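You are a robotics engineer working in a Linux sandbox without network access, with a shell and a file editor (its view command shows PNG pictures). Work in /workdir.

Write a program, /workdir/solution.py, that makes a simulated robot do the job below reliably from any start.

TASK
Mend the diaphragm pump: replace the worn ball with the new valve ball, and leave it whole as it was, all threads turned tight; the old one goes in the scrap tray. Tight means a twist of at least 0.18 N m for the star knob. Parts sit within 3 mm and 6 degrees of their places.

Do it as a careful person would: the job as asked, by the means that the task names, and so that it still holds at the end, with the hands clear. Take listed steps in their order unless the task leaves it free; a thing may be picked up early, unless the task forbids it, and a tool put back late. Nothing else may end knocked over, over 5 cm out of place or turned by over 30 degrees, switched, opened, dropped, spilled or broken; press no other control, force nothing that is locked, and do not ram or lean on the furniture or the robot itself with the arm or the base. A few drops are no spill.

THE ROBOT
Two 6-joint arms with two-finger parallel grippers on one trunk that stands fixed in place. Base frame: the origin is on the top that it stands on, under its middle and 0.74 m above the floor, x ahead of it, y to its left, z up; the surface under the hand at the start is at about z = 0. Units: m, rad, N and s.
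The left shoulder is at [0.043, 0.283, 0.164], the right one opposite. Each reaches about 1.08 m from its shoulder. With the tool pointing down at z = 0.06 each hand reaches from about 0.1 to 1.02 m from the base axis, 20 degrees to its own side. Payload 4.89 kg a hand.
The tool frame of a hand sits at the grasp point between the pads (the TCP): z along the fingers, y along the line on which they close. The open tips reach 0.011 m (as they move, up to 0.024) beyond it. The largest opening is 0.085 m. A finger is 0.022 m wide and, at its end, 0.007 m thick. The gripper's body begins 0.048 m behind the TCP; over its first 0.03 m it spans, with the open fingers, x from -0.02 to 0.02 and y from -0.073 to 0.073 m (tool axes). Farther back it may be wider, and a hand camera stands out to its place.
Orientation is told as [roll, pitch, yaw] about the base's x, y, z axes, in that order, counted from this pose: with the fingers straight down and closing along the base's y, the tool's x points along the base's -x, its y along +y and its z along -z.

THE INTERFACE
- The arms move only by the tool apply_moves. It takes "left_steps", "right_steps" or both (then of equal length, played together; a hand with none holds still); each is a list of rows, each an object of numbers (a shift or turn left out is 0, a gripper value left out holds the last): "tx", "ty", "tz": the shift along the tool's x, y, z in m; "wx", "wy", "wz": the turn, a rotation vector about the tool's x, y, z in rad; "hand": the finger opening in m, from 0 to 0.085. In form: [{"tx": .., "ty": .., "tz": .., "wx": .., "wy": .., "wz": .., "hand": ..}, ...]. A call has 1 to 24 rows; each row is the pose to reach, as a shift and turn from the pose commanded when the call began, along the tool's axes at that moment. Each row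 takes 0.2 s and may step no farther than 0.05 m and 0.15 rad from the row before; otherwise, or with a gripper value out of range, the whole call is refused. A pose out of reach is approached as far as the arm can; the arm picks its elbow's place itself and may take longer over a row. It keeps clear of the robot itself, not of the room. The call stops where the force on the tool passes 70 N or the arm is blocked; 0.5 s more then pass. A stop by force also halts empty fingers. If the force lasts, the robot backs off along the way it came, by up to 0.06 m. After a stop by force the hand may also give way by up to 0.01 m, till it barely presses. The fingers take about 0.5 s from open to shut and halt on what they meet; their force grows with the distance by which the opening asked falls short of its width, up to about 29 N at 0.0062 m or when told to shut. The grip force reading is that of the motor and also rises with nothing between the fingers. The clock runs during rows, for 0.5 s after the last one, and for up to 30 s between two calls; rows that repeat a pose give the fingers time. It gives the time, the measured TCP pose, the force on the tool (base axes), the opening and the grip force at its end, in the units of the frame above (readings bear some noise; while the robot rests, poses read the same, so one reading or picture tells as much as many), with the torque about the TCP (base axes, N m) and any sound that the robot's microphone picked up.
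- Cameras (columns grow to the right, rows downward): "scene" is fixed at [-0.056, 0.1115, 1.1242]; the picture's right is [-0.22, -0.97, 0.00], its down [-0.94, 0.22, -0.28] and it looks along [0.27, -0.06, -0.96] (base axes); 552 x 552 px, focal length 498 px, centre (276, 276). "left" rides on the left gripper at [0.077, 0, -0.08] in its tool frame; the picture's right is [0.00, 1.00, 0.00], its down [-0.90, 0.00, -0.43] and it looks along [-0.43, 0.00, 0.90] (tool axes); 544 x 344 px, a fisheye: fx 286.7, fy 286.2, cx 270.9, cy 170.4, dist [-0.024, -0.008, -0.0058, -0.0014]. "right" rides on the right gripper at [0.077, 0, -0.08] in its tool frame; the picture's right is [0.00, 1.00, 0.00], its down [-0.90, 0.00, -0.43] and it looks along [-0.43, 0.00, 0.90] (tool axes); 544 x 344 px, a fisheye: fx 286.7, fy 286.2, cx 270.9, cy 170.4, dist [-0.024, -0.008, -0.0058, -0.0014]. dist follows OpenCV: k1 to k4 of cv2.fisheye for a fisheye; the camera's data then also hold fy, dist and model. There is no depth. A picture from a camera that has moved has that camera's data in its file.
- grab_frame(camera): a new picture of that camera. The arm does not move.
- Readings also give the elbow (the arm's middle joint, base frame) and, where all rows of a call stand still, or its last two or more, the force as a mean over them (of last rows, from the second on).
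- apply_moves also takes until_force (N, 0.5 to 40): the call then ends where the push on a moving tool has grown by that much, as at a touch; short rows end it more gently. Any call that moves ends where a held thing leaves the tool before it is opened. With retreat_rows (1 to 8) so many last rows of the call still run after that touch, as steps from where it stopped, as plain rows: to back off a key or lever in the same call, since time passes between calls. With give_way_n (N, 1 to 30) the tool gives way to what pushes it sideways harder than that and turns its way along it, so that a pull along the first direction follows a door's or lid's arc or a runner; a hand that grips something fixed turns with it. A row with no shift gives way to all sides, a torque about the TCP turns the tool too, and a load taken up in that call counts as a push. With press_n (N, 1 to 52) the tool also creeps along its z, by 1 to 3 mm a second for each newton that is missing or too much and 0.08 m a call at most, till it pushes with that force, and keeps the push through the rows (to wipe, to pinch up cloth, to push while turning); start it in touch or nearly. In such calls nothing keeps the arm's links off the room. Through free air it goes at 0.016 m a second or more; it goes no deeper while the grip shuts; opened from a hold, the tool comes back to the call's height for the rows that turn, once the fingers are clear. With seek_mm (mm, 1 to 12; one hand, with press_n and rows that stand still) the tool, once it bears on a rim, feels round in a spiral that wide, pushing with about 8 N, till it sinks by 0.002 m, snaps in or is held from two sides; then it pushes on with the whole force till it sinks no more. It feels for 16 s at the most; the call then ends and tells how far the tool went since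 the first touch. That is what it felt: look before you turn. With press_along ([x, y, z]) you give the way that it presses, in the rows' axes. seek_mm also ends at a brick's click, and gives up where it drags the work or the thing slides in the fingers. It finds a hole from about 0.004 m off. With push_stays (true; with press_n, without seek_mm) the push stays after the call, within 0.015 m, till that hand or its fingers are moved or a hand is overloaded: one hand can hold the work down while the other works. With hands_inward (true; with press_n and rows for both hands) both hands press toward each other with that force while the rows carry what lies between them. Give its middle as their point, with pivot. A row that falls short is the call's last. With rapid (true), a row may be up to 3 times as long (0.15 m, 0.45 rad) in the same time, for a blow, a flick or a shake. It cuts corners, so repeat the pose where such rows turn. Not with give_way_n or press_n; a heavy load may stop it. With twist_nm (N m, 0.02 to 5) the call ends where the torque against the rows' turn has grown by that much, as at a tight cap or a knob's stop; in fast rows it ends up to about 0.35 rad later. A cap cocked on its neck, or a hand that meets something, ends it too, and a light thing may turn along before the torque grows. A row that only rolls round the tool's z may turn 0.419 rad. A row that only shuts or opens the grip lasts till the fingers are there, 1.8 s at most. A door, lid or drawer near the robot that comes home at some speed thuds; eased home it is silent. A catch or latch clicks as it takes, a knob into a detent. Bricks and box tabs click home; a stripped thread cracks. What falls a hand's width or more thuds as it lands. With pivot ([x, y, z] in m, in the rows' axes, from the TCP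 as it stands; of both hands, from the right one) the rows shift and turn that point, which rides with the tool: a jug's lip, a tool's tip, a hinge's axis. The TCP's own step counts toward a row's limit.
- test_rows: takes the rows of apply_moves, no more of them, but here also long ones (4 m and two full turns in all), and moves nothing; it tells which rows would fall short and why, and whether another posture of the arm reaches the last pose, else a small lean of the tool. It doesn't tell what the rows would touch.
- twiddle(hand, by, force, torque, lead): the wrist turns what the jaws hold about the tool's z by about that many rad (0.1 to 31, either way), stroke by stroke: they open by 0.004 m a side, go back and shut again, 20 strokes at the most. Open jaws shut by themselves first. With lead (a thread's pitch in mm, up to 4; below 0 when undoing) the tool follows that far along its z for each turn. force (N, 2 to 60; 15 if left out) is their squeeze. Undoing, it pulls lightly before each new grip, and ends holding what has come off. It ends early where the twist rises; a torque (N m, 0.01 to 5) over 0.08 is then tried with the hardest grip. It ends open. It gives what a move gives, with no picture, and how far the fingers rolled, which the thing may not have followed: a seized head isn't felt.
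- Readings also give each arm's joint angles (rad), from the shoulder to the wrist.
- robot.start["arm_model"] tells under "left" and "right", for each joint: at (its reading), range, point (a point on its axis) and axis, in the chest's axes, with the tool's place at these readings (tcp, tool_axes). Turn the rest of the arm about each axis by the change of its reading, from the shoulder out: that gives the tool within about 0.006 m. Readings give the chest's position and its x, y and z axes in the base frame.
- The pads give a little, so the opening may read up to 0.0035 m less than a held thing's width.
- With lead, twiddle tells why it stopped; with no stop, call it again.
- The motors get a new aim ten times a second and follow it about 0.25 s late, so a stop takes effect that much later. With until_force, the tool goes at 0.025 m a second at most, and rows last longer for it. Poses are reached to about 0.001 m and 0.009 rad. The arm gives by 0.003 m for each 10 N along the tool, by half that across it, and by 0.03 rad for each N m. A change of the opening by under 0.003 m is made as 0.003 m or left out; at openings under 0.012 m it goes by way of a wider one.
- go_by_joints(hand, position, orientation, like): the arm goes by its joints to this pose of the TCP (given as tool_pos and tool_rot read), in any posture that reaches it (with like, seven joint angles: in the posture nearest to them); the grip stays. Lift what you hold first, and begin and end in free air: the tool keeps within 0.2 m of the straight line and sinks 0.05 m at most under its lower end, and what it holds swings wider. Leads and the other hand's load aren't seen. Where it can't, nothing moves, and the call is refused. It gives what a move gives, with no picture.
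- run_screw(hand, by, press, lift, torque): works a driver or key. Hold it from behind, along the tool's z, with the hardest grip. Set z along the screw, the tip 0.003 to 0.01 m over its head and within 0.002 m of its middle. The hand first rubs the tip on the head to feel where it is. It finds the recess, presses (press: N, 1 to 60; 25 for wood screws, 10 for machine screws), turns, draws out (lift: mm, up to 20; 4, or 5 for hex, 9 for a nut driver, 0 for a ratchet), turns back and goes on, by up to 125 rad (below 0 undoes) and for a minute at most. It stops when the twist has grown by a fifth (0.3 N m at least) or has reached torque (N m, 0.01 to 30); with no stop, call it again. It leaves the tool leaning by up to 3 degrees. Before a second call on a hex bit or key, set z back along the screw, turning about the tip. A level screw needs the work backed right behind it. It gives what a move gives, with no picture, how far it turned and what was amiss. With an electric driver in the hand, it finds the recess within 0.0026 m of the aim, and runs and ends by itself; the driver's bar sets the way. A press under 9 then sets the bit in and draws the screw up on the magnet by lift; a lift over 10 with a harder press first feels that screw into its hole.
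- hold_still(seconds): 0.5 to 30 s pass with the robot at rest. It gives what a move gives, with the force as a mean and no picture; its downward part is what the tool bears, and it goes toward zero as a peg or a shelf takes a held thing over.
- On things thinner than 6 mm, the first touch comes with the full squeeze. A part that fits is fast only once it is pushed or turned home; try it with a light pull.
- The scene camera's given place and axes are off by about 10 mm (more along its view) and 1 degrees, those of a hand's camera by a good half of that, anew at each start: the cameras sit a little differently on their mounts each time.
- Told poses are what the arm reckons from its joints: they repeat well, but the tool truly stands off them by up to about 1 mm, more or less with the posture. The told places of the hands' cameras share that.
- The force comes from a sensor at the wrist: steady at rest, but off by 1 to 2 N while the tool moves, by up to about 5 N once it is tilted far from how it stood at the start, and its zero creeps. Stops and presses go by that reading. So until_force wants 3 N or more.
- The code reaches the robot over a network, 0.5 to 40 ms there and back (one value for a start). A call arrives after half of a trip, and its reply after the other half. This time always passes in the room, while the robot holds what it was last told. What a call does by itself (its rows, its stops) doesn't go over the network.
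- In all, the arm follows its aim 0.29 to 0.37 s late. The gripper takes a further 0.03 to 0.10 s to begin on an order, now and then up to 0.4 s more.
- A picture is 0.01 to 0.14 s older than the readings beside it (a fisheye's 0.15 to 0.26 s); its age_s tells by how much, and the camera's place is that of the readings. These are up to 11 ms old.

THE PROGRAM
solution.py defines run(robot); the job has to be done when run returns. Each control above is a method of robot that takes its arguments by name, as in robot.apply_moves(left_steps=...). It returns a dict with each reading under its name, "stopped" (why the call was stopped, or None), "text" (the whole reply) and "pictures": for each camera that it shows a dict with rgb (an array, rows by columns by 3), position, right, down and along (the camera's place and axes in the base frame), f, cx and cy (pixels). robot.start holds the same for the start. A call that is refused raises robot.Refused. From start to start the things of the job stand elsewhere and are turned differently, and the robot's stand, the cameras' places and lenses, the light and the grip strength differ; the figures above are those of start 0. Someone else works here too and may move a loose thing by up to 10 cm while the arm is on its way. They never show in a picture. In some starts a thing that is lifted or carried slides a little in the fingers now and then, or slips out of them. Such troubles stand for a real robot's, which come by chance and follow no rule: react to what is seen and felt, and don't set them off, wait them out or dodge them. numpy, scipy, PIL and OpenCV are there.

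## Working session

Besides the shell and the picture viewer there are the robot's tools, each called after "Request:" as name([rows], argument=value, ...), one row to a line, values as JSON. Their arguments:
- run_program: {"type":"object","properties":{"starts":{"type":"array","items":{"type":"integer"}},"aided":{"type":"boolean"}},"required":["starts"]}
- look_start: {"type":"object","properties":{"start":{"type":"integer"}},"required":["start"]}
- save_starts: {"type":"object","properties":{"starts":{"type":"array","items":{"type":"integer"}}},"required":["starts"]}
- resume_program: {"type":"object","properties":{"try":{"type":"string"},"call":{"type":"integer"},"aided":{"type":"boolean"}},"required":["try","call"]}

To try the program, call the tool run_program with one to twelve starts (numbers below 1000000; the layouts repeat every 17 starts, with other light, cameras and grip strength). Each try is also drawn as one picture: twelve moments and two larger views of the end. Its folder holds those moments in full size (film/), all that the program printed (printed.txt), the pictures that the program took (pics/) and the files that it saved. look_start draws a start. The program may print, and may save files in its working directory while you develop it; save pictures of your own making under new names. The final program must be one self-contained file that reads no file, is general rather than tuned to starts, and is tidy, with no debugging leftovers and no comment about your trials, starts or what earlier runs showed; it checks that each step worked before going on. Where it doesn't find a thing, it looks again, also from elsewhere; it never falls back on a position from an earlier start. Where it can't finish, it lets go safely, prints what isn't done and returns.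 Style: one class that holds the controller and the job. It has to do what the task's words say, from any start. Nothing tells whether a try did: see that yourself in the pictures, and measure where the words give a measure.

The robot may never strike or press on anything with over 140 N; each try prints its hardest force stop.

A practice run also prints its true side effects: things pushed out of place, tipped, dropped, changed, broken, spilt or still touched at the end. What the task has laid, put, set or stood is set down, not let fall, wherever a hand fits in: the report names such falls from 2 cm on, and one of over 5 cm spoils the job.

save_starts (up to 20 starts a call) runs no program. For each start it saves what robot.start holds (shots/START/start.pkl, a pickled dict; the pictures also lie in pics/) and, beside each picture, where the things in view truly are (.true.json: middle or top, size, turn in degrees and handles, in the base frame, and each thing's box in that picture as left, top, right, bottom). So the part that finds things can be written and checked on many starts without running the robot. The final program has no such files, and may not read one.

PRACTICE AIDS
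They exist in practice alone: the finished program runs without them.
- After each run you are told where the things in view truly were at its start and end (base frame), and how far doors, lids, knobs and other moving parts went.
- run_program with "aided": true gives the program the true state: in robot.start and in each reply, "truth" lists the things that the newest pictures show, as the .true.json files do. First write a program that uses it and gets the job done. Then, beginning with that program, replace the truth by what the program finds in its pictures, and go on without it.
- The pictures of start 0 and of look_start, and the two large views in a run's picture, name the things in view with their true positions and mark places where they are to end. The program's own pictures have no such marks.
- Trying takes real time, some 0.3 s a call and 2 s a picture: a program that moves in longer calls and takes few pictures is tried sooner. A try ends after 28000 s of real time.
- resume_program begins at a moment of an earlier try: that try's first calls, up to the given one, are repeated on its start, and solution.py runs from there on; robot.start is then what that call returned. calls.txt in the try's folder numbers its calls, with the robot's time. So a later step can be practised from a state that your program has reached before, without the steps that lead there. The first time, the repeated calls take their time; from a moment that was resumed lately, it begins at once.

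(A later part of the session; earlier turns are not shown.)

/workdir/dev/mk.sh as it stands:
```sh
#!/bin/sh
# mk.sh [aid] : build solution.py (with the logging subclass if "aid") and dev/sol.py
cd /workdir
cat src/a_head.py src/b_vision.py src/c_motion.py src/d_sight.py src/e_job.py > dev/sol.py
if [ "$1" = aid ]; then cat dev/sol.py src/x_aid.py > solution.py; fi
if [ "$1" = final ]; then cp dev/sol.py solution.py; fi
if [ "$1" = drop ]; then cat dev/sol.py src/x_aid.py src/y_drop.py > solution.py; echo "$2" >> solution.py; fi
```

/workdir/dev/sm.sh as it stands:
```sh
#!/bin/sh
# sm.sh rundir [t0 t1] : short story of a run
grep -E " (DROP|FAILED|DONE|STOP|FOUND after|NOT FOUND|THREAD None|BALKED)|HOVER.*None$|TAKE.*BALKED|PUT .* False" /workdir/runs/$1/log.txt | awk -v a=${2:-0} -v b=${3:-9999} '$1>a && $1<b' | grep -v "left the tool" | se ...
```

Request:
run_program(starts=[67,68,69,70,71,72,73,74,75,76,77,78], aided=true)

```text
start 67: the program ran to its end; ended at 794 s after 575 calls; force stops 0; side effects: none; picture: runs/021_start67/film.png
truly, at the start (base frame, m): valve ball middle [0.279, 0.015, 0.013], turned -169.0 degrees; outlet manifold middle [0.165, 0.05, 0.149], turned -90.0 degrees; star knob middle [0.165, 0.147, 0.167], turned -90.0 degrees; star knob middle [0.165, -0.049, 0.167], turned -90.0 degrees; scrap tray top [0.26, -0.21, 0.004], turned -90.0 degrees; leaflet middle [0.454, -0.016, 0.133], turned -99.0 degrees
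truly, at the end (base frame, m): outlet manifold middle [0.165, 0.05, 0.149], turned -90.0 degrees; star knob middle [0.165, 0.149, 0.167], turned 107.0 degrees; star knob middle [0.164, -0.049, 0.167], turned -140.0 degrees; worn ball middle [0.26, -0.207, 0.017], turned -91.0 degrees; scrap tray top [0.26, -0.21, 0.004], turned -90.0 degrees
The pump is mended.
END 794 cpu 41

start 68: the program ran to its end; ended at 787 s after 574 calls; force stops 0; side effects: none; picture: runs/021_start68/film.png
truly, at the start (base frame, m): valve ball middle [0.023, -0.101, 0.013], turned 16.0 degrees; outlet manifold middle [0.165, 0.05, 0.149], turned -90.0 degrees; star knob middle [0.165, 0.147, 0.167], turned -90.0 degrees; star knob middle [0.165, -0.049, 0.167], turned -90.0 degrees; scrap tray top [0.26, -0.21, 0.004], turned -90.0 degrees; valve seats carton middle [0.63, -0.48, 0.025], turned -93.0 degrees; leaflet middle [0.478, -0.053, 0.133], turned -97.0 degrees
truly, at the end (base frame, m): outlet manifold middle [0.165, 0.05, 0.149], turned -90.0 degrees; star knob middle [0.165, 0.147, 0.167], turned -72.0 degrees; star knob middle [0.164, -0.048, 0.167], turned 175.0 degrees; worn ball middle [0.259, -0.212, 0.017], turned -91.0 degrees; scrap tray top [0.26, -0.21, 0.004], turned -90.0 degrees
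The pump is mended.
END 787 cpu 40

start 69: the program ran to its end; ended at 825 s after 577 calls; force stops 0; side effects: none; picture: runs/021_start69/film.png
truly, at the start (base frame, m): valve ball middle [0.255, 0.09, 0.013], turned -129.0 degrees; outlet manifold middle [0.165, 0.05, 0.149], turned -90.0 degrees; star knob middle [0.165, 0.147, 0.167], turned -90.0 degrees; star knob middle [0.165, -0.049, 0.167], turned -90.0 degrees; scrap tray top [0.26, -0.21, 0.004], turned -90.0 degrees; leaflet middle [0.402, 0.121, 0.133], turned -92.0 degrees; scrap tray middle [0.26, -0.21, 0.014], turned -90.0 degrees
truly, at the end (base frame, m): outlet manifold middle [0.164, 0.05, 0.149], turned -90.0 degrees; star knob middle [0.165, 0.149, 0.167], turned 109.0 degrees; star knob middle [0.164, -0.048, 0.167], turned 178.0 degrees; worn ball middle [0.262, -0.207, 0.017], turned -89.0 degrees; scrap tray top [0.26, -0.21, 0.004], turned -90.0 degrees
The pump is mended.
END 825 cpu 43

start 70: the program ran to its end; ended at 849 s after 598 calls; force stops 0; side effects: none; picture: runs/021_start70/film.png
truly, at the start (base frame, m): valve ball middle [0.071, -0.13, 0.013], turned -61.0 degrees; outlet manifold middle [0.165, 0.05, 0.149], turned -90.0 degrees; star knob middle [0.165, 0.147, 0.167], turned -90.0 degrees; star knob middle [0.165, -0.049, 0.167], turned -90.0 degrees; scrap tray top [0.26, -0.21, 0.004], turned -90.0 degrees; leaflet middle [0.517, 0.139, 0.133], turned -83.0 degrees
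truly, at the end (base frame, m): outlet manifold middle [0.165, 0.05, 0.149], turned -90.0 degrees; star knob middle [0.165, 0.149, 0.167], turned 112.0 degrees; star knob middle [0.164, -0.048, 0.167], turned -143.0 degrees; worn ball middle [0.264, -0.212, 0.017], turned -89.0 degrees; scrap tray top [0.26, -0.21, 0.004], turned -90.0 degrees; leaflet middle [0.517, 0.139, 0.133], turned -83.0 degrees
79 NOT FOUND new ball [(0.47, 1.0), (0.44, 1.0), (0.42, 1.0)]
79 SEARCH new ball [0.0, 0.0, 0.0] [(-0.05, 1.0)]
The pump is mended.
END 849 cpu 49

start 71: the program ran to its end; ended at 836 s after 581 calls; force stops 0; side effects: none; picture: runs/021_start71/film.png
truly, at the start (base frame, m): valve ball middle [0.277, -0.048, 0.013], turned 137.0 degrees; outlet manifold middle [0.135, -0.05, 0.149], turned 90.0 degrees; star knob middle [0.135, -0.147, 0.167], turned 90.0 degrees; star knob middle [0.135, 0.049, 0.167], turned 90.0 degrees; scrap tray top [0.04, 0.21, 0.004], turned 90.0 degrees
truly, at the end (base frame, m): outlet manifold middle [0.135, -0.049, 0.149], turned 90.0 degrees; star knob middle [0.136, -0.148, 0.167], turned -15.0 degrees; star knob middle [0.135, 0.047, 0.167], turned -128.0 degrees; worn ball middle [0.041, 0.205, 0.017], turned 46.0 degrees; scrap tray top [0.04, 0.21, 0.004], turned 90.0 degrees
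The pump is mended.
END 836 cpu 41

start 72: the program ran to its end; ended at 778 s after 580 calls; force stops 0; side effects: none; picture: runs/021_start72/film.png
truly, at the start (base frame, m): valve ball middle [0.051, -0.067, 0.013], turned -44.0 degrees; outlet manifold middle [0.165, 0.05, 0.149], turned -90.0 degrees; star knob middle [0.165, 0.147, 0.167], turned -90.0 degrees; star knob middle [0.165, -0.049, 0.167], turned -90.0 degrees; scrap tray top [0.227, -0.18, 0.004], turned 93.0 degrees; leaflet middle [0.487, -0.021, 0.133], turned -79.0 degrees
truly, at the end (base frame, m): outlet manifold middle [0.165, 0.05, 0.149], turned -89.0 degrees; star knob middle [0.165, 0.147, 0.167], turned -69.0 degrees; star knob middle [0.166, -0.048, 0.167], turned -36.0 degrees; worn ball middle [0.227, -0.177, 0.017], turned -86.0 degrees; scrap tray top [0.227, -0.18, 0.004], turned 93.0 degrees
The pump is mended.
END 778 cpu 40

start 73: the program ran to its end; ended at 815 s after 598 calls; force stops 0; side effects: none; picture: runs/021_start73/film.png
truly, at the start (base frame, m): valve ball middle [0.04, 0.095, 0.013], turned -82.0 degrees; outlet manifold middle [0.165, 0.05, 0.149], turned -90.0 degrees; star knob middle [0.165, 0.147, 0.167], turned -90.0 degrees; star knob middle [0.165, -0.049, 0.167], turned -90.0 degrees; scrap tray top [0.26, -0.21, 0.004], turned -90.0 degrees; leaflet middle [0.523, 0.042, 0.133], turned -79.0 degrees
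truly, at the end (base frame, m): outlet manifold middle [0.165, 0.05, 0.149], turned -90.0 degrees; star knob middle [0.165, 0.149, 0.167], turned 92.0 degrees; star knob middle [0.165, -0.047, 0.167], turned 105.0 degrees; worn ball middle [0.259, -0.212, 0.017], turned -90.0 degrees; scrap tray top [0.26, -0.21, 0.004], turned -90.0 degrees
660 SEARCH second knob [0.234, -0.107, 0.0] [(-1.0, 1.0)]
The pump is mended.
END 815 cpu 51

start 74: the program ran to its end; ended at 778 s after 573 calls; force stops 0; side effects: none; picture: runs/021_start74/film.png
truly, at the start (base frame, m): valve ball middle [0.047, -0.181, 0.013], turned 46.0 degrees; outlet manifold middle [0.165, 0.05, 0.149], turned -90.0 degrees; star knob middle [0.165, 0.147, 0.167], turned -90.0 degrees; star knob middle [0.165, -0.049, 0.167], turned -90.0 degrees; scrap tray top [0.26, -0.21, 0.004], turned -90.0 degrees; leaflet middle [0.522, 0.187, 0.133], turned -90.0 degrees
truly, at the end (base frame, m): outlet manifold middle [0.165, 0.05, 0.149], turned -90.0 degrees; star knob middle [0.165, 0.149, 0.167], turned 104.0 degrees; star knob middle [0.164, -0.048, 0.167], turned 179.0 degrees; worn ball middle [0.259, -0.212, 0.017], turned -90.0 degrees; scrap tray top [0.26, -0.21, 0.004], turned -90.0 degrees; leaflet middle [0.522, 0.187, 0.133], turned -90.0 degrees
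The pump is mended.
END 778 cpu 39

start 75: the program ran to its end; ended at 862 s after 632 calls; force stops 0; side effects: none; picture: runs/021_start75/film.png
truly, at the start (base frame, m): valve ball middle [0.254, -0.1, 0.013], turned 118.0 degrees; outlet manifold middle [0.165, 0.05, 0.149], turned -90.0 degrees; star knob middle [0.165, 0.147, 0.167], turned -90.0 degrees; star knob middle [0.165, -0.049, 0.167], turned -90.0 degrees; scrap tray top [0.26, -0.21, 0.004], turned -90.0 degrees; leaflet middle [0.522, -0.026, 0.133], turned -76.0 degrees
truly, at the end (base frame, m): outlet manifold middle [0.165, 0.05, 0.149], turned -90.0 degrees; star knob middle [0.165, 0.149, 0.167], turned 76.0 degrees; star knob middle [0.166, -0.048, 0.167], turned -31.0 degrees; worn ball middle [0.258, -0.207, 0.017], turned -90.0 degrees; scrap tray top [0.26, -0.21, 0.004], turned -90.0 degrees
538 STOP stopped in row 13 (left hand): the held thing left the tool; the commanded pose is now the measured one [0.228, 0.189, 0.138, -1.883, 0.002]
the first knob slipped out
538 SEARCH first knob [0.228, 0.189, 0.0] []
571 FOUND after 6 first knob [0.313, 0.123, 0.007] err [-0.3, -2.0, 3.6] yaw -17.1 tilt 58/56 [(0.98, 0.6), (0.97, 0.5)]
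582 AGAIN first knob [0.313, 0.123, 0.007] err [-0.3, -2.0, 3.6] yaw -17.1 tilt 58/56 [(0.57, 0.5)]
602 SEARCH first knob [0.288, 0.252, 0.0] []
The pump is mended.
END 862 cpu 56

start 76: the program ran to its end; ended at 779 s after 569 calls; force stops 0; side effects: none; picture: runs/021_start76/film.png
truly, at the start (base frame, m): valve ball middle [0.253, 0.045, 0.013], turned 155.0 degrees; outlet manifold middle [0.135, -0.05, 0.149], turned 90.0 degrees; star knob middle [0.135, -0.147, 0.167], turned 90.0 degrees; star knob middle [0.135, 0.049, 0.167], turned 90.0 degrees; scrap tray top [0.04, 0.21, 0.004], turned 90.0 degrees
truly, at the end (base frame, m): outlet manifold middle [0.135, -0.05, 0.149], turned 91.0 degrees; star knob middle [0.135, -0.149, 0.167], turned -111.0 degrees; star knob middle [0.136, 0.048, 0.167], turned 1.0 degrees; worn ball middle [0.039, 0.212, 0.017], turned 29.0 degrees; scrap tray top [0.04, 0.21, 0.004], turned 90.0 degrees
The pump is mended.
END 779 cpu 40

start 77: the program ran to its end; ended at 766 s after 574 calls; force stops 0; side effects: none; picture: runs/021_start77/film.png
truly, at the start (base frame, m): valve ball middle [0.337, 0.041, 0.013], turned -111.0 degrees; outlet manifold middle [0.165, 0.05, 0.149], turned -90.0 degrees; star knob middle [0.165, 0.147, 0.167], turned -90.0 degrees; star knob middle [0.165, -0.049, 0.167], turned -90.0 degrees; scrap tray top [0.26, -0.21, 0.004], turned -90.0 degrees; leaflet middle [0.49, 0.089, 0.133], turned -90.0 degrees
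truly, at the end (base frame, m): outlet manifold middle [0.165, 0.05, 0.149], turned -90.0 degrees; star knob middle [0.165, 0.147, 0.167], turned -63.0 degrees; star knob middle [0.164, -0.048, 0.167], turned 180.0 degrees; worn ball middle [0.26, -0.213, 0.017], turned -91.0 degrees; scrap tray top [0.26, -0.21, 0.004], turned -90.0 degrees
The pump is mended.
END 766 cpu 41

start 78: the program ran to its end; ended at 804 s after 582 calls; force stops 0; side effects: none; picture: runs/021_start78/film.png
truly, at the start (base frame, m): valve ball middle [0.263, -0.064, 0.013], turned 123.0 degrees; outlet manifold middle [0.165, 0.05, 0.149], turned -90.0 degrees; star knob middle [0.165, 0.147, 0.167], turned -90.0 degrees; star knob middle [0.165, -0.049, 0.167], turned -90.0 degrees; scrap tray top [0.26, -0.21, 0.004], turned -90.0 degrees; leaflet middle [0.463, 0.108, 0.133], turned -107.0 degrees; valve seats carton middle [0.63, -0.48, 0.025], turned -93.0 degrees
truly, at the end (base frame, m): outlet manifold middle [0.165, 0.05, 0.149], turned -90.0 degrees; star knob middle [0.165, 0.149, 0.167], turned 112.0 degrees; star knob middle [0.166, -0.048, 0.167], turned -21.0 degrees; worn ball middle [0.258, -0.212, 0.017], turned -90.0 degrees; scrap tray top [0.26, -0.21, 0.004], turned -90.0 degrees
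The pump is mended.
END 804 cpu 39
```

View /workdir/runs/021_start75/film.png

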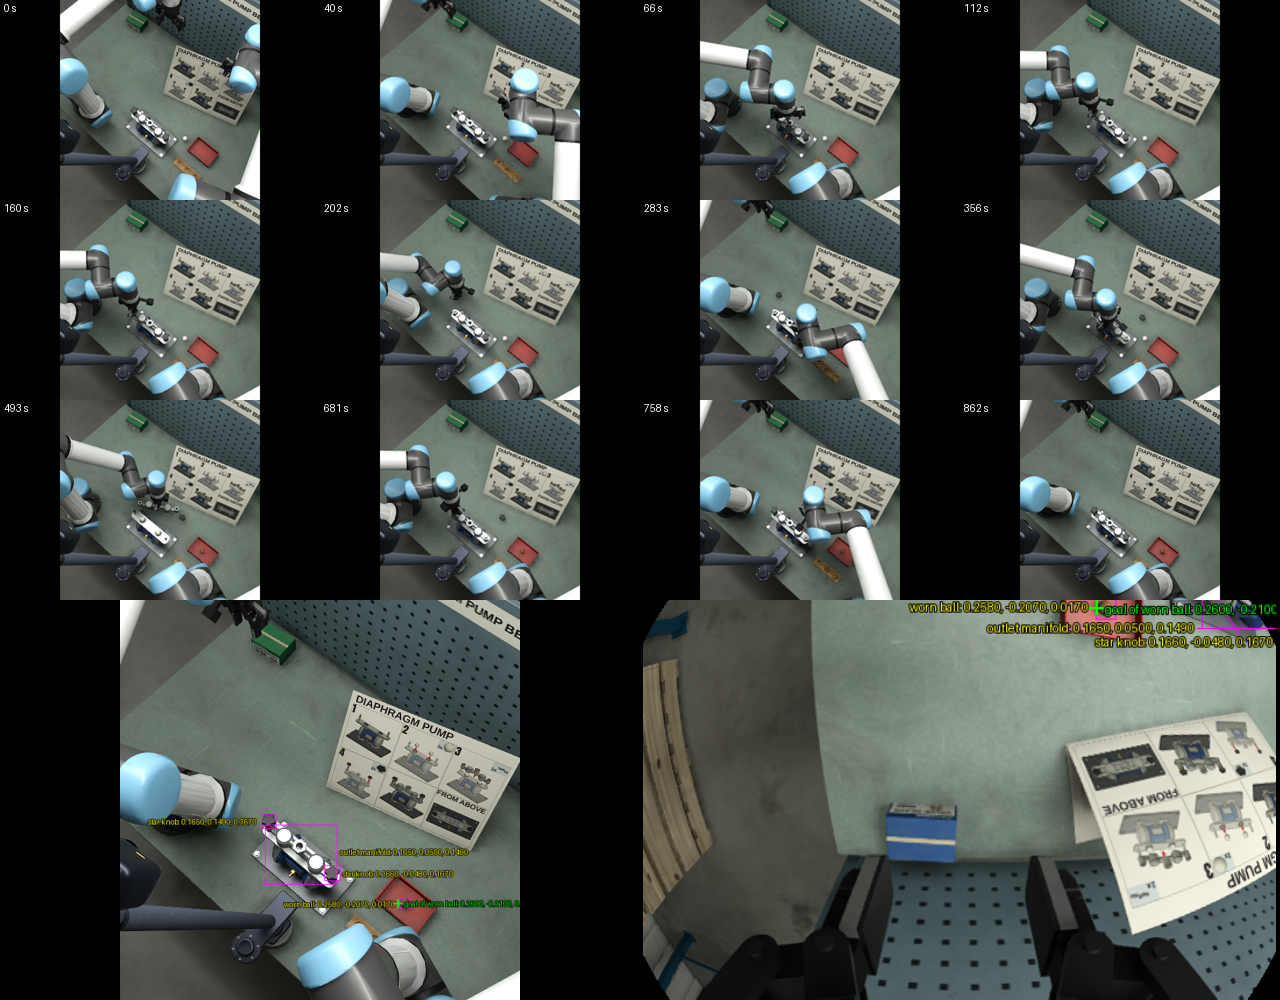

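```bash
cd /workdir; ls runs/021_start75; grep -h twiddle runs/021_start7[0-5]/log.txt | cut -c1-330 | tail -8; cat runs/021_start75/printed.txt | head -20
```

```text
calls.txt
film
film.png
log.txt
meta.pkl
pics
printed.txt
solution.py
 645.1     twiddle 0 {'hand': 'left', 'by': 31.0, 'force': 20, 'lead': 1.5, 'torque': 0.3} left [0.1657, 0.1475, 0.1858, 0.373, 0.002] w 0.0503 F [-0.4, 0.0, 0.2] T [0.01, -0.05, 0.01] the twist at the wrist rose to the torque asked for 
 766.7     twiddle 0 {'hand': 'right', 'by': 31.0, 'force': 20, 'lead': 1.5, 'torque': 0.3} right [0.1647, -0.0485, 0.1854, 2.716, 0.005] w 0.0511 F [-1.0, -0.6, -0.9] T [0.09, -0.14, -0.05] the twist at the wrist rose to the torque asked for 
 643.7     twiddle 0 {'hand': 'left', 'by': 31.0, 'force': 20, 'lead': 1.5, 'torque': 0.3} left [0.1642, 0.1484, 0.1849, 0.065, -0.002] w 0.0504 F [-0.1, 0.4, -0.1] T [-0.08, -0.01, -0.01] the twist at the wrist rose to the torque asked for 
 803.3     twiddle 0 {'hand': 'right', 'by': 31.0, 'force': 20, 'lead': 1.5, 'torque': 0.3} right [0.165, -0.0484, 0.1854, 2.558, 0.002] w 0.0508 F [-0.1, 1.3, -0.2] T [-0.18, -0.01, -0.02] the twist at the wrist rose to the torque asked for 
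 645.0     twiddle 0 {'hand': 'left', 'by': 31.0, 'force': 20, 'lead': 1.5, 'torque': 0.3} left [0.1648, 0.1485, 0.1852, 0.274, -0.0] w 0.0508 F [-0.6, 0.3, 0.4] T [-0.05, -0.1, 0.0] the twist at the wrist rose to the torque asked for 
 766.7     twiddle 0 {'hand': 'right', 'by': 31.0, 'force': 20, 'lead': 1.5, 'torque': 0.3} right [0.1649, -0.0486, 0.1853, 2.669, 0.002] w 0.0504 F [0.5, 0.7, -0.2] T [-0.09, 0.06, 0.03] the twist at the wrist rose to the torque asked for 
 731.7     twiddle 0 {'hand': 'left', 'by': 31.0, 'force': 20, 'lead': 1.5, 'torque': 0.3} left [0.1646, 0.1474, 0.1851, 0.594, -0.002] w 0.0504 F [0.0, 0.2, 0.3] T [-0.01, -0.01, 0.01] the twist at the wrist rose to the torque asked for 
 850.6     twiddle 0 {'hand': 'right', 'by': 31.0, 'force': 20, 'lead': 1.5, 'torque': 0.3} right [0.1643, -0.0483, 0.1851, 2.777, -0.002] w 0.0492 F [-0.1, 0.3, 0.4] T [-0.03, 0.0, 0.01] the twist at the wrist rose to the torque asked for 
538 STOP stopped in row 13 (left hand): the held thing left the tool; the commanded pose is now the measured one [0.228, 0.189, 0.138, -1.883, 0.002]
the first knob slipped out
538 SEARCH first knob [0.228, 0.189, 0.0] []
571 FOUND after 6 first knob [0.313, 0.123, 0.007] err [-0.3, -2.0, 3.6] yaw -17.1 tilt 58/56 [(0.98, 0.6), (0.97, 0.5)]
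582 AGAIN first knob [0.313, 0.123, 0.007] err [-0.3, -2.0, 3.6] yaw -17.1 tilt 58/56 [(0.57, 0.5)]
602 SEARCH first knob [0.288, 0.252, 0.0] []
The pump is mended.
END 862 cpu 56
```

```bash
cd /workdir && dev/mk.sh drop "LEFT = {'manifold': 2, 'worn ball': 1, 'new ball': 1}; LEAST_Z = 0.06; LOUD = False; PATIENCE = 2000"
```

```text
(no output)
```

Request:
run_program(starts=[79,80,81,82,83,84,85,86,87,88,89,90], aided=true)

```text
start 79: the program ran to its end; ended at 1379 s after 879 calls; force stops 0; side effects: dp worn was dropped, not set down; picture: runs/022_start79/film.png
truly, at the start (base frame, m): valve ball middle [0.228, 0.175, 0.013], turned 155.0 degrees; outlet manifold middle [0.135, -0.05, 0.149], turned 90.0 degrees; star knob middle [0.135, -0.147, 0.167], turned 90.0 degrees; star knob middle [0.135, 0.049, 0.167], turned 90.0 degrees; scrap tray top [0.04, 0.21, 0.004], turned 90.0 degrees
truly, at the end (base frame, m): valve ball middle [0.135, -0.1, 0.133], turned 90.0 degrees; valve ball middle [0.135, 0.0, 0.133], turned 102.0 degrees; outlet manifold middle [0.269, -0.054, 0.021], turned 90.0 degrees; star knob middle [-0.01, -0.146, 0.011], turned -109.0 degrees; star knob middle [0.072, 0.11, 0.011], turned 73.0 degrees; worn ball middle [0.051, 0.028, 0.013], turned -121.0 degrees; scrap tray top [0.04, 0.21, 0.004], turned 90.0 degrees; diaphragms carton middle [-0.33, -0.58, 0.025], turned 95.0 degrees
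the manifold slipped out
the worn ball slipped out
the new ball slipped out
the manifold slipped out
END 1379 cpu 202

start 80: the program ran to its end; ended at 1426 s after 780 calls; force stops 0; side effects: none; picture: runs/022_start80/film.png
truly, at the start (base frame, m): valve ball middle [0.251, 0.079, 0.013], turned 27.0 degrees; outlet manifold middle [0.165, 0.05, 0.149], turned -90.0 degrees; star knob middle [0.165, 0.147, 0.167], turned -90.0 degrees; star knob middle [0.165, -0.049, 0.167], turned -90.0 degrees; scrap tray top [0.26, -0.21, 0.004], turned -90.0 degrees; leaflet middle [0.424, 0.146, 0.133], turned -78.0 degrees; diaphragms carton middle [0.63, 0.58, 0.025], turned -85.0 degrees
truly, at the end (base frame, m): valve ball middle [0.165, 0.1, 0.133], turned -90.0 degrees; valve ball middle [0.165, 0.0, 0.133], turned -157.0 degrees; outlet manifold middle [0.45, 0.116, 0.021], turned -89.0 degrees; star knob middle [0.252, 0.208, 0.011], turned 142.0 degrees; star knob middle [0.234, -0.116, 0.011], turned 29.0 degrees; worn ball middle [0.259, -0.212, 0.017], turned -116.0 degrees; scrap tray top [0.26, -0.21, 0.004], turned -90.0 degrees
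the manifold slipped out
the worn ball slipped out
the new ball slipped out
the manifold slipped out
END 1426 cpu 213

start 81: the program ran to its end; ended at 2012 s after 1393 calls; force stops 0; side effects: dp ball1 on the floor; picture: runs/022_start81/film.png
truly, at the start (base frame, m): valve ball middle [0.068, -0.143, 0.013], turned -35.0 degrees; outlet manifold middle [0.165, 0.05, 0.149], turned -90.0 degrees; star knob middle [0.165, 0.147, 0.167], turned -90.0 degrees; star knob middle [0.165, -0.049, 0.167], turned -90.0 degrees; scrap tray top [0.26, -0.21, 0.004], turned -90.0 degrees; leaflet middle [0.461, 0.079, 0.133], turned -89.0 degrees
truly, at the end (base frame, m): valve ball middle [0.165, 0.1, 0.133], turned -90.0 degrees; outlet manifold middle [0.244, 0.05, 0.023], turned -94.0 degrees; star knob middle [0.28, 0.209, 0.011], turned -22.0 degrees; star knob middle [0.234, -0.108, 0.011], turned -38.0 degrees; worn ball middle [0.262, -0.209, 0.017], turned -92.0 degrees; scrap tray top [0.26, -0.21, 0.004], turned -90.0 degrees
the manifold slipped out
the worn ball slipped out
the new ball slipped out
END 2012 cpu 258

start 82: the program ran to its end; ended at 439 s after 272 calls; force stops 0; side effects: dp manifold on the floor; picture: runs/022_start82/film.png
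truly, at the start (base frame, m): valve ball middle [0.287, -0.052, 0.013], turned -60.0 degrees; outlet manifold middle [0.135, -0.05, 0.149], turned 90.0 degrees; star knob middle [0.135, -0.147, 0.167], turned 90.0 degrees; star knob middle [0.135, 0.049, 0.167], turned 90.0 degrees; scrap tray top [0.04, 0.21, 0.004], turned 90.0 degrees
truly, at the end (base frame, m): valve ball middle [0.135, -0.1, 0.133], turned 90.0 degrees; valve ball middle [0.299, -0.169, 0.013], turned 48.0 degrees; outlet manifold middle [0.528, -0.139, -0.713], turned 141.0 degrees; star knob middle [-0.085, -0.22, 0.011], turned 19.0 degrees; star knob middle [0.072, 0.11, 0.011], turned 70.0 degrees; worn ball middle [0.135, 0.0, 0.133], turned 90.0 degrees; scrap tray top [0.04, 0.21, 0.004], turned 90.0 degrees
the second knob slipped out
the manifold slipped out
END 439 cpu 56

start 83: the program ran to its end; ended at 1039 s after 654 calls; force stops 0; side effects: dp ball1 on the floor; dp worn was dropped, not set down; picture: runs/022_start83/film.png
truly, at the start (base frame, m): valve ball middle [0.257, -0.148, 0.013], turned -97.0 degrees; outlet manifold middle [0.135, -0.05, 0.149], turned 90.0 degrees; star knob middle [0.135, -0.147, 0.167], turned 90.0 degrees; star knob middle [0.135, 0.049, 0.167], turned 90.0 degrees; scrap tray top [0.04, 0.21, 0.004], turned 90.0 degrees
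truly, at the end (base frame, m): valve ball middle [0.135, -0.1, 0.133], turned 90.0 degrees; outlet manifold middle [0.135, -0.05, 0.149], turned 90.0 degrees; star knob middle [-0.01, -0.146, 0.011], turned -108.0 degrees; star knob middle [0.071, 0.11, 0.011], turned 73.0 degrees; worn ball middle [0.029, 0.166, 0.017], turned 139.0 degrees; scrap tray top [0.04, 0.21, 0.004], turned 90.0 degrees
the manifold slipped out
the worn ball slipped out
the new ball slipped out
the manifold slipped out
END 1039 cpu 107

start 84: the program ran to its end; ended at 830 s after 518 calls; force stops 0; side effects: none; picture: runs/022_start84/film.png
truly, at the start (base frame, m): valve ball middle [0.279, 0.015, 0.013], turned -169.0 degrees; outlet manifold middle [0.165, 0.05, 0.149], turned -90.0 degrees; star knob middle [0.165, 0.147, 0.167], turned -90.0 degrees; star knob middle [0.165, -0.049, 0.167], turned -90.0 degrees; scrap tray top [0.26, -0.21, 0.004], turned -90.0 degrees; leaflet middle [0.454, -0.016, 0.133], turned -99.0 degrees; scrap tray middle [0.26, -0.21, 0.014], turned -90.0 degrees
truly, at the end (base frame, m): outlet manifold middle [0.165, 0.051, 0.149], turned -90.0 degrees; star knob middle [0.333, 0.115, 0.011], turned -109.0 degrees; star knob middle [0.271, -0.081, 0.011], turned 36.0 degrees; worn ball middle [0.259, -0.213, 0.017], turned 39.0 degrees; scrap tray top [0.26, -0.211, 0.004], turned -90.0 degrees
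the manifold slipped out
the worn ball slipped out
the new ball slipped out
the manifold slipped out
END 830 cpu 68

start 85: the program ran to its end; ended at 855 s after 525 calls; force stops 0; side effects: dp worn was dropped, not set down; picture: runs/022_start85/film.png
truly, at the start (base frame, m): valve ball middle [0.023, -0.101, 0.013], turned 16.0 degrees; outlet manifold middle [0.165, 0.05, 0.149], turned -90.0 degrees; star knob middle [0.165, 0.147, 0.167], turned -90.0 degrees; star knob middle [0.165, -0.049, 0.167], turned -90.0 degrees; scrap tray top [0.26, -0.21, 0.004], turned -90.0 degrees; leaflet middle [0.478, -0.053, 0.133], turned -97.0 degrees
truly, at the end (base frame, m): outlet manifold middle [0.165, 0.05, 0.149], turned 90.0 degrees; star knob middle [0.279, 0.206, 0.011], turned -37.0 degrees; star knob middle [0.234, -0.108, 0.011], turned -36.0 degrees; worn ball middle [0.252, -0.162, 0.017], turned 91.0 degrees; scrap tray top [0.26, -0.21, 0.004], turned -90.0 degrees
the manifold slipped out
the worn ball slipped out
the new ball slipped out
the manifold slipped out
END 855 cpu 73

start 86: the program ran to its end; ended at 822 s after 516 calls; force stops 0; side effects: none; picture: runs/022_start86/film.png
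truly, at the start (base frame, m): valve ball middle [0.255, 0.09, 0.013], turned -129.0 degrees; outlet manifold middle [0.165, 0.05, 0.149], turned -90.0 degrees; star knob middle [0.165, 0.147, 0.167], turned -90.0 degrees; star knob middle [0.165, -0.049, 0.167], turned -90.0 degrees; scrap tray top [0.26, -0.21, 0.004], turned -90.0 degrees; leaflet middle [0.402, 0.121, 0.133], turned -92.0 degrees; valve seats carton middle [0.63, -0.48, 0.025], turned -93.0 degrees
truly, at the end (base frame, m): valve ball middle [0.165, 0.1, 0.133], turned -90.0 degrees; valve ball middle [0.165, 0.0, 0.133], turned -109.0 degrees; outlet manifold middle [0.165, 0.05, 0.149], turned -90.0 degrees; star knob middle [0.252, 0.216, 0.011], turned 106.0 degrees; star knob middle [0.234, -0.108, 0.011], turned -40.0 degrees; worn ball middle [0.259, -0.212, 0.017], turned -31.0 degrees; scrap tray top [0.259, -0.21, 0.004], turned -89.0 degrees
the manifold slipped out
the worn ball slipped out
the new ball slipped out
the manifold slipped out
END 822 cpu 70

start 87: the program ran to its end; ended at 2036 s after 959 calls; force stops 0; side effects: none; picture: runs/022_start87/film.png
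truly, at the start (base frame, m): valve ball middle [0.071, -0.13, 0.013], turned -61.0 degrees; outlet manifold middle [0.165, 0.05, 0.149], turned -90.0 degrees; star knob middle [0.165, 0.147, 0.167], turned -90.0 degrees; star knob middle [0.165, -0.049, 0.167], turned -90.0 degrees; scrap tray top [0.26, -0.21, 0.004], turned -90.0 degrees; leaflet middle [0.517, 0.139, 0.133], turned -83.0 degrees
truly, at the end (base frame, m): valve ball middle [0.165, 0.1, 0.133], turned -90.0 degrees; valve ball middle [0.137, -0.043, 0.023], turned 56.0 degrees; outlet manifold middle [0.276, 0.072, 0.027], turned -93.0 degrees; star knob middle [0.28, 0.207, 0.011], turned -37.0 degrees; star knob middle [0.164, -0.064, 0.021], turned 101.0 degrees; worn ball middle [0.261, -0.217, 0.017], turned -90.0 degrees; scrap tray top [0.26, -0.21, 0.004], turned -90.0 degrees
the second knob slipped out
the manifold slipped out
the worn ball slipped out
the new ball slipped out
END 2036 cpu 541

start 88: the program ran to its end; ended at 1154 s after 624 calls; force stops 0; side effects: none; picture: runs/022_start88/film.png
truly, at the start (base frame, m): valve ball middle [0.277, -0.048, 0.013], turned 137.0 degrees; outlet manifold middle [0.135, -0.05, 0.149], turned 90.0 degrees; star knob middle [0.135, -0.147, 0.167], turned 90.0 degrees; star knob middle [0.135, 0.049, 0.167], turned 90.0 degrees; scrap tray top [0.04, 0.21, 0.004], turned 90.0 degrees
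truly, at the end (base frame, m): valve ball middle [0.135, -0.1, 0.133], turned 90.0 degrees; valve ball middle [0.135, 0.0, 0.133], turned 171.0 degrees; outlet manifold middle [0.135, -0.05, 0.149], turned 90.0 degrees; star knob middle [0.232, -0.198, 0.011], turned -179.0 degrees; star knob middle [0.071, 0.109, 0.011], turned 73.0 degrees; worn ball middle [0.058, -0.069, 0.013], turned 175.0 degrees; scrap tray top [0.04, 0.21, 0.004], turned 90.0 degrees; diaphragms carton middle [-0.33, -0.58, 0.025], turned 95.0 degrees
the manifold slipped out
the worn ball slipped out
the new ball slipped out
the manifold slipped out
END 1154 cpu 199

start 89: the simulator could not run this start; take another

start 90: the program ran to its end; ended at 2054 s after 1084 calls; force stops 0; side effects: dp worn was dropped, not set down; picture: runs/022_start90/film.png
truly, at the start (base frame, m): valve ball middle [0.04, 0.095, 0.013], turned -82.0 degrees; outlet manifold middle [0.165, 0.05, 0.149], turned -90.0 degrees; star knob middle [0.165, 0.147, 0.167], turned -90.0 degrees; star knob middle [0.165, -0.049, 0.167], turned -90.0 degrees; scrap tray top [0.26, -0.21, 0.004], turned -90.0 degrees; leaflet middle [0.523, 0.042, 0.133], turned -79.0 degrees
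truly, at the end (base frame, m): valve ball middle [0.165, 0.1, 0.133], turned -90.0 degrees; valve ball middle [0.078, -0.013, 0.013], turned -160.0 degrees; outlet manifold middle [0.393, 0.041, 0.021], turned -80.0 degrees; star knob middle [0.28, 0.207, 0.011], turned -33.0 degrees; star knob middle [0.235, -0.108, 0.011], turned -40.0 degrees; worn ball middle [0.444, -0.027, 0.034], turned -85.0 degrees; scrap tray top [0.26, -0.21, 0.004], turned -90.0 degrees
the manifold slipped out
the worn ball slipped out
the new ball slipped out
END 2054 cpu 445
```

```bash
cd /workdir; for s in 79 80 81 82 83 84 85 86 87 88 90; do echo "== $s"; W=130 dev/sm.sh 022_start$s | head -24; done
```

```text
== 79
 217.0 DONE take_off True
 350.4 DONE take_off True
 376.9 DROP manifold from [.252,-.053,.06] to ([.251,-.052,.027],0,'way .002')
 393.5 F 3 manifold [.251,-.052,.0] err [-.3,.2,.0] tilt 0/0 
 393.5 DONE take_off True
 413.7 DONE find_balls True
 447.2 DROP worn ball from [.036,.164,.195] to ([.051,.028,.013],122,'way .137')
 528.4 F 15 worn ball [.051,.028,.013] err [.5,-.4,-.4] tilt 0/122 
 540.3 HOVER worn ball right held None None
 540.3 HOVER worn ball right held None None
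 715.0 F 18 worn ball [.051,.027,.013] err [.3,-.7,-.4] tilt 0/122 
 726.1 FAILED scrap () the left hand finds no way aside
 726.1 DONE scrap None
 752.3 DROP new ball from [.215,.128,.144] to ([.216,.128,.013],1,'way .001')
 766.7 F 3 new ball [.216,.127,.013] err [-.3,-.6,-.4] tilt 0/1 
 798.4 DONE fill_seats True
 858.8 DROP manifold from [.171,-.047,.182] to ([.304,-.054,.021],90,'way .133')
 896.3 F 6 manifold [.277,-.052,.021] err [-4.8,.8,.2] tilt 90/90 
 967.6 F 3 manifold [.236,-.054,.021] err [-.9,-.1,.2] tilt 90/90 
1010.9 F 3 manifold [.236,-.054,.021] err [-.8,-.1,.2] tilt 90/90 
1079.1 F 3 manifold [.242,-.054,.021] err [-1.1,-.4,.2] tilt 90/90 
1121.4 F 3 manifold [.243,-.053,.021] err [-1.0,.1,.2] tilt 90/90 
1188.6 F 3 manifold [.243,-.054,.021] err [-.5,.1,.2] tilt 90/90 
1233.7 F 3 manifold [.243,-.054,.021] err [-.2,.1,.2] tilt 90/90 
== 80
  80.4 NOT FOUND new ball 
 120.1 F 6 new ball [.249,.079,.013] err [-1.7,.1,-.4] tilt 0/0 
 250.4 DONE take_off True
 385.8 DONE take_off True
 407.9 DROP manifold from [.258,-.013,.085] to ([.268,.008,.022],107,'way .023')
 423.9 F 3 manifold [.242,.015,.028] err [-9.9,2.9,3.1] tilt 101/107 
 423.9 DONE take_off True
 443.2 DONE find_balls True
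 464.2 DROP worn ball from [.224,-.085,.201] to ([.101,-.317,.013],32,'way .263')
 493.5 F 6 worn ball [.101,-.316,.013] err [-.4,.9,-.4] tilt 0/32 
 526.8 DONE scrap True
 532.4 HOVER new ball right held None None
 532.4 HOVER new ball right held None None
 605.1 F 6 new ball [.321,-.022,.013] err [-1.2,1.2,-.4] tilt 0/54 
 626.7 DROP new ball from [.204,-.0,.158] to ([.308,.101,.013],63,'way .146')
 690.8 F 9 new ball [.307,.101,.013] err [-.6,.3,-.4] tilt 0/63 
 719.2 DONE fill_seats True
 804.7 F 3 manifold [.341,.491,.0] err [-1.5,-.3,.0] tilt 0/0 
 856.8 F 3 manifold [.394,.485,.0] err [-.8,-.5,.0] tilt 0/0 
 915.7 DROP manifold from [.191,.061,.282] to ([.453,.118,.021],90,'way .268')
1417.3 FAILED close_pump () practice time is up
1417.3 DONE close_pump None
== 81
  76.3 NOT FOUND new ball 
 123.8 F 6 new ball [.069,-.142,.013] err [.9,.8,-.4] tilt 0/0 
 245.3 DONE take_off True
 368.9 DONE take_off True
 399.7 DROP manifold from [.302,.052,.059] to ([.244,.05,.023],85,'way .058')
 415.6 F 3 manifold [.273,.048,.023] err [5.6,-1.1,1.6] tilt 85/85 
 415.6 DONE take_off True
 435.5 DONE find_balls True
 469.4 DROP worn ball from [.256,-.171,.101] to ([.25,-.148,.041],21,'way .023')
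 483.6 F 3 worn ball [.25,-.148,.038] err [.5,.0,-3.0] tilt 0/21 
 510.7 DONE scrap True
 530.5 DROP new ball from [.123,-.038,.18] to ([-.443,.786,-.727],148,'way 1.000')
 530.5 FAILED fill_seats () on the floor
 530.5 DONE fill_seats None
 544.9 NOT FOUND new ball 
 641.3 F 15 new ball [.279,.217,.013] err [114.2,116.6,-120.4] tilt 0/0 
 844.7 F 30 new ball [.279,.217,.013] err [113.9,116.7,-120.4] tilt 0/0 
 971.8 F 18 new ball [.279,.203,.013] err [114.3,103.4,-120.4] tilt 0/0 
 990.9 TAKE new ball False BALKED
1046.1 F 9 new ball [.281,.212,.013] err [116.3,112.1,-120.4] tilt 0/0 
1061.2 TAKE new ball False BALKED
1205.7 F 24 new ball [.28,.216,.013] err [114.7,115.9,-120.4] tilt 0/0 
1231.6 TAKE new ball False BALKED
1331.8 F 18 new ball [.281,.203,.013] err [115.5,102.7,-120.4] tilt 0/0 
== 82
 208.1 DONE take_off True
 363.4 F 6 second [-.086,-.219,.022] err [-1.0,2.2,.0] tilt 180/180 
 363.4 DONE take_off True
 415.0 DROP manifold from [.215,.061,.182] to ([.528,-.139,-.713],0,'way .372')
 415.0 FAILED take_off ('manifold',) on the floor
 415.0 DONE take_off None
== 83
  76.4 NOT FOUND new ball 
 122.0 F 6 new ball [.257,-.147,.013] err [-.2,.9,-.4] tilt 0/0 
 261.0 DONE take_off True
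 391.1 DONE take_off True
 416.5 DROP manifold from [.237,.025,.101] to ([.217,.016,.033],28,'way .022')
 439.0 F 3 manifold [.204,.015,.009] err [-5.5,-.1,-1.7] tilt 29/28 
 439.0 DONE take_off True
 456.5 DONE find_balls True
 477.3 DROP worn ball from [.033,.168,.168] to ([.029,.166,.017],21,'way .005')
 492.5 F 3 worn ball [.03,.166,.017] err [.5,.3,-.4] tilt 0/21 
 492.5 DONE scrap True
 526.7 DROP new ball from [.227,-.093,.158] to ([.725,-2.929,-.727],148,'way 2.880')
 526.7 FAILED fill_seats () on the floor
 526.7 DONE fill_seats None
 541.1 NOT FOUND new ball 
 668.3 F 21 new ball [.142,-.007,.135] err [7.2,92.6,1.6] tilt 0/0 
 719.3 F 3 manifold [.279,.019,.0] err [-.1,1.2,.0] tilt 0/0 
 741.1 NOT FOUND new ball 
 819.4 F 9 new ball [.142,-.006,.135] err [7.4,94.5,1.6] tilt 0/0 
 841.4 DROP manifold from [.226,.002,.11] to ([.251,.01,.027],0,'way .026')
 858.1 F 3 manifold [.251,.011,.0] err [-.3,1.1,.0] tilt 0/0 
 880.3 NOT FOUND new ball 
 986.0 F 15 new ball [.129,-.009,.135] err [-6.5,90.8,1.6] tilt 0/0 
1032.3 DONE close_pump True
== 84
 203.4 DONE take_off True
 334.9 DONE take_off True
 368.7 DROP manifold from [.26,.161,.101] to ([.228,.159,.029],68,'way .032')
 384.4 F 3 manifold [.251,.17,.021] err [7.9,4.1,-4.9] tilt 77/68 
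 384.4 DONE take_off True
 404.4 DONE find_balls True
 438.2 DROP worn ball from [.219,-.075,.201] to ([.344,.004,.013],110,'way .148')
 476.2 F 6 worn ball [.343,.004,.013] err [-1.1,.3,-.4] tilt 0/110 
 516.7 DONE scrap True
 544.1 DROP new ball from [.254,.007,.099] to ([.253,.006,.013],1,'way .002')
 560.6 F 3 new ball [.252,.006,.013] err [-.8,.4,-.4] tilt 0/1 
 586.3 DONE fill_seats True
 626.2 F 3 manifold [.25,.169,.018] err [7.1,3.7,-4.2] tilt 70/68 
 698.4 F 3 manifold [.315,.283,.0] err [-1.2,-.8,.0] tilt 0/0 
 740.7 DROP manifold from [.288,.188,.182] to ([.297,.218,.027],0,'way .031')
 755.0 F 3 manifold [.296,.217,.0] err [-1.5,-.6,.0] tilt 0/0 
 822.7 DONE close_pump True
== 85
  75.9 NOT FOUND new ball 
 126.3 F 6 new ball [.023,-.1,.013] err [-.4,.7,-.4] tilt 0/0 
 249.9 DONE take_off True
 376.7 DONE take_off True
 406.9 DROP manifold from [.279,.048,.182] to ([.262,.048,.021],90,'way .017')
 422.6 F 3 manifold [.289,.052,.021] err [5.3,1.6,.2] tilt 90/90 
 422.6 DONE take_off True
 440.0 DONE find_balls True
 472.6 DROP worn ball from [.252,-.152,.162] to ([.252,-.162,.017],161,'way .010')
 489.0 F 3 worn ball [.252,-.161,.017] err [-.5,.8,-.4] tilt 0/161 
 489.0 DONE scrap True
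 509.9 DROP new ball from [.028,-.106,.06] to ([.025,-.104,.013],3,'way .004')
 526.2 F 3 new ball [.025,-.103,.013] err [-.2,.6,-.4] tilt 0/3 
 557.2 DONE fill_seats True
 642.9 F 3 manifold [.341,.346,.0] err [-.5,1.3,.0] tilt 0/0 
 687.1 DROP manifold from [.28,.152,.085] to ([.3,.172,.044],9,'way .028')
 703.7 F 3 manifold [.298,.177,.018] err [-1.0,2.9,-6.1] tilt 9/9 
 768.9 F 3 manifold [.322,.055,.0] err [.2,.7,.0] tilt 0/0 
 848.1 DONE close_pump True
== 86
 218.5 DONE take_off True
 358.0 DONE take_off True
 382.4 DROP manifold from [.355,-.136,.207] to ([.307,-.11,.027],0,'way .055')
 397.6 F 3 manifold [.307,-.109,.0] err [-.2,1.0,.0] tilt 0/0 
 397.6 DONE take_off True
 419.3 DONE find_balls True
 438.3 DROP worn ball from [.215,-.064,.202] to ([.407,-.12,.013],102,'way .200')
 468.6 F 6 worn ball [.408,-.119,.013] err [1.2,.5,-.4] tilt 0/102 
 497.7 DONE scrap True
 530.5 DROP new ball from [.255,.091,.116] to ([.255,.091,.013],4,'way .000')
 544.6 F 3 new ball [.255,.093,.013] err [.4,1.9,-.4] tilt 0/4 
 580.1 DONE fill_seats True
 644.0 F 3 manifold [.415,-.279,.0] err [.9,.5,.0] tilt 0/0 
 687.1 DROP manifold from [.415,-.278,.088] to ([.427,-.278,.027],0,'way .012')
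 701.1 F 3 manifold [.428,-.277,.0] err [1.0,.8,.0] tilt 0/0 
 743.8 F 3 manifold [.385,-.311,.0] err [1.1,.5,.0] tilt 0/0 
 814.1 DONE close_pump True
== 87
  76.9 NOT FOUND new ball 
 124.8 F 6 new ball [.071,-.128,.013] err [.0,1.7,-.4] tilt 0/0 
 251.1 DONE take_off True
 418.7 F 6 second [.165,-.064,.032] err [.7,.8,-.0] tilt 180/180 
 418.7 DONE take_off True
 462.3 DROP manifold from [.278,.048,.128] to ([.276,.072,.027],0,'way .024')
 476.5 F 3 manifold [.277,.073,.0] err [.8,.7,.0] tilt 0/0 
 476.5 DONE take_off True
 496.5 DONE find_balls True
 530.8 DROP worn ball from [.26,-.211,.076] to ([.261,-.217,.017],18,'way .006')
 545.6 F 3 worn ball [.262,-.216,.017] err [.8,.9,-.4] tilt 0/18 
 545.6 DONE scrap True
 569.2 DROP new ball from [.147,-.02,.158] to ([.137,-.043,.023],100,'way .025')
 584.2 F 3 new ball [.137,-.043,.023] err [-.0,.1,-.4] tilt 0/100 
 594.8 HOVER new ball left held None None
 594.8 HOVER new ball left held None None
 626.9 F 3 new ball [.138,-.042,.023] err [1.0,1.0,.3] tilt 0/100 
 644.4 HOVER new ball left held None None
 644.4 HOVER new ball left held None None
 676.7 F 3 new ball [.138,-.042,.023] err [1.2,.8,-.1] tilt 0/100 
 694.1 HOVER new ball left held None None
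 694.1 HOVER new ball left held None None
 728.6 F 3 new ball [.138,-.042,.023] err [1.4,1.1,.3] tilt 0/100 
 746.1 HOVER new ball left held None None
== 88
 215.1 DONE take_off True
 346.8 DONE take_off True
 374.4 DROP manifold from [-.027,-.152,.381] to ([.001,-.141,.027],0,'way .030')
 391.9 F 3 manifold [.001,-.142,.0] err [.1,-.5,.0] tilt 0/0 
 391.9 DONE take_off True
 412.2 DONE find_balls True
 442.6 DROP worn ball from [.134,-.001,.195] to ([.058,-.069,.013],38,'way .102')
 481.6 F 6 worn ball [.058,-.07,.013] err [-.1,-.7,-.4] tilt 0/38 
 495.2 HOVER worn ball right held None None
 495.2 HOVER worn ball right held None None
 524.5 F 3 worn ball [.058,-.07,.013] err [-.2,-.6,-.4] tilt 0/38 
 546.4 HOVER worn ball right held None None
 546.4 HOVER worn ball right held None None
 577.7 F 3 worn ball [.058,-.069,.013] err [-.3,-.5,-.4] tilt 0/38 
 592.1 HOVER worn ball right held None None
 592.1 HOVER worn ball right held None None
 626.4 F 3 worn ball [.058,-.07,.013] err [-.3,-.6,-.4] tilt 0/38 
 640.7 HOVER worn ball right held None None
 640.7 HOVER worn ball right held None None
 673.5 F 3 worn ball [.058,-.07,.013] err [-.2,-.5,-.4] tilt 0/38 
 688.0 HOVER worn ball right held None None
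 688.0 HOVER worn ball right held None None
 720.2 F 3 worn ball [.058,-.07,.013] err [-.1,-.6,-.4] tilt 0/38 
 734.3 HOVER worn ball right held None None
== 90
 203.4 DONE take_off True
 336.2 DONE take_off True
 365.5 DROP manifold from [.263,.045,.182] to ([.394,.041,.021],90,'way .131')
 417.7 F 9 manifold [.422,.046,.021] err [9.2,1.7,.2] tilt 90/90 
 417.7 DONE take_off True
 436.6 DONE find_balls True
 464.7 DROP worn ball from [.211,-.057,.201] to ([.444,-.027,.034],156,'way .235')
 567.5 F 18 worn ball [.139,-.259,.013] err [-304.6,-232.1,-21.4] tilt 0/156 
 582.0 HOVER worn ball left held None None
 582.0 HOVER worn ball left held None None
 715.1 F 21 worn ball [.156,-.275,.013] err [-288.1,-247.6,-21.4] tilt 0/156 
 825.7 F 18 worn ball [.156,-.275,.013] err [-287.8,-247.5,-21.4] tilt 0/156 
 847.5 HOVER worn ball left held None None
 847.5 HOVER worn ball left held None None
 969.1 FAILED scrap () practice time is up
 969.1 DONE scrap None
1008.5 DROP new ball from [.166,.0,.158] to ([.078,-.013,.013],159,'way .089')
1060.2 F 6 new ball [.079,-.012,.013] err [.7,.9,-.4] tilt 0/159 
1077.4 HOVER new ball left held None None
1077.4 HOVER new ball left held None None
1111.4 F 3 new ball [.079,-.012,.013] err [.6,.8,-.4] tilt 0/159 
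1127.9 HOVER new ball left held None None
1127.9 HOVER new ball left held None None
1160.9 F 3 new ball [.079,-.012,.013] err [.6,.9,-.4] tilt 0/159 
```

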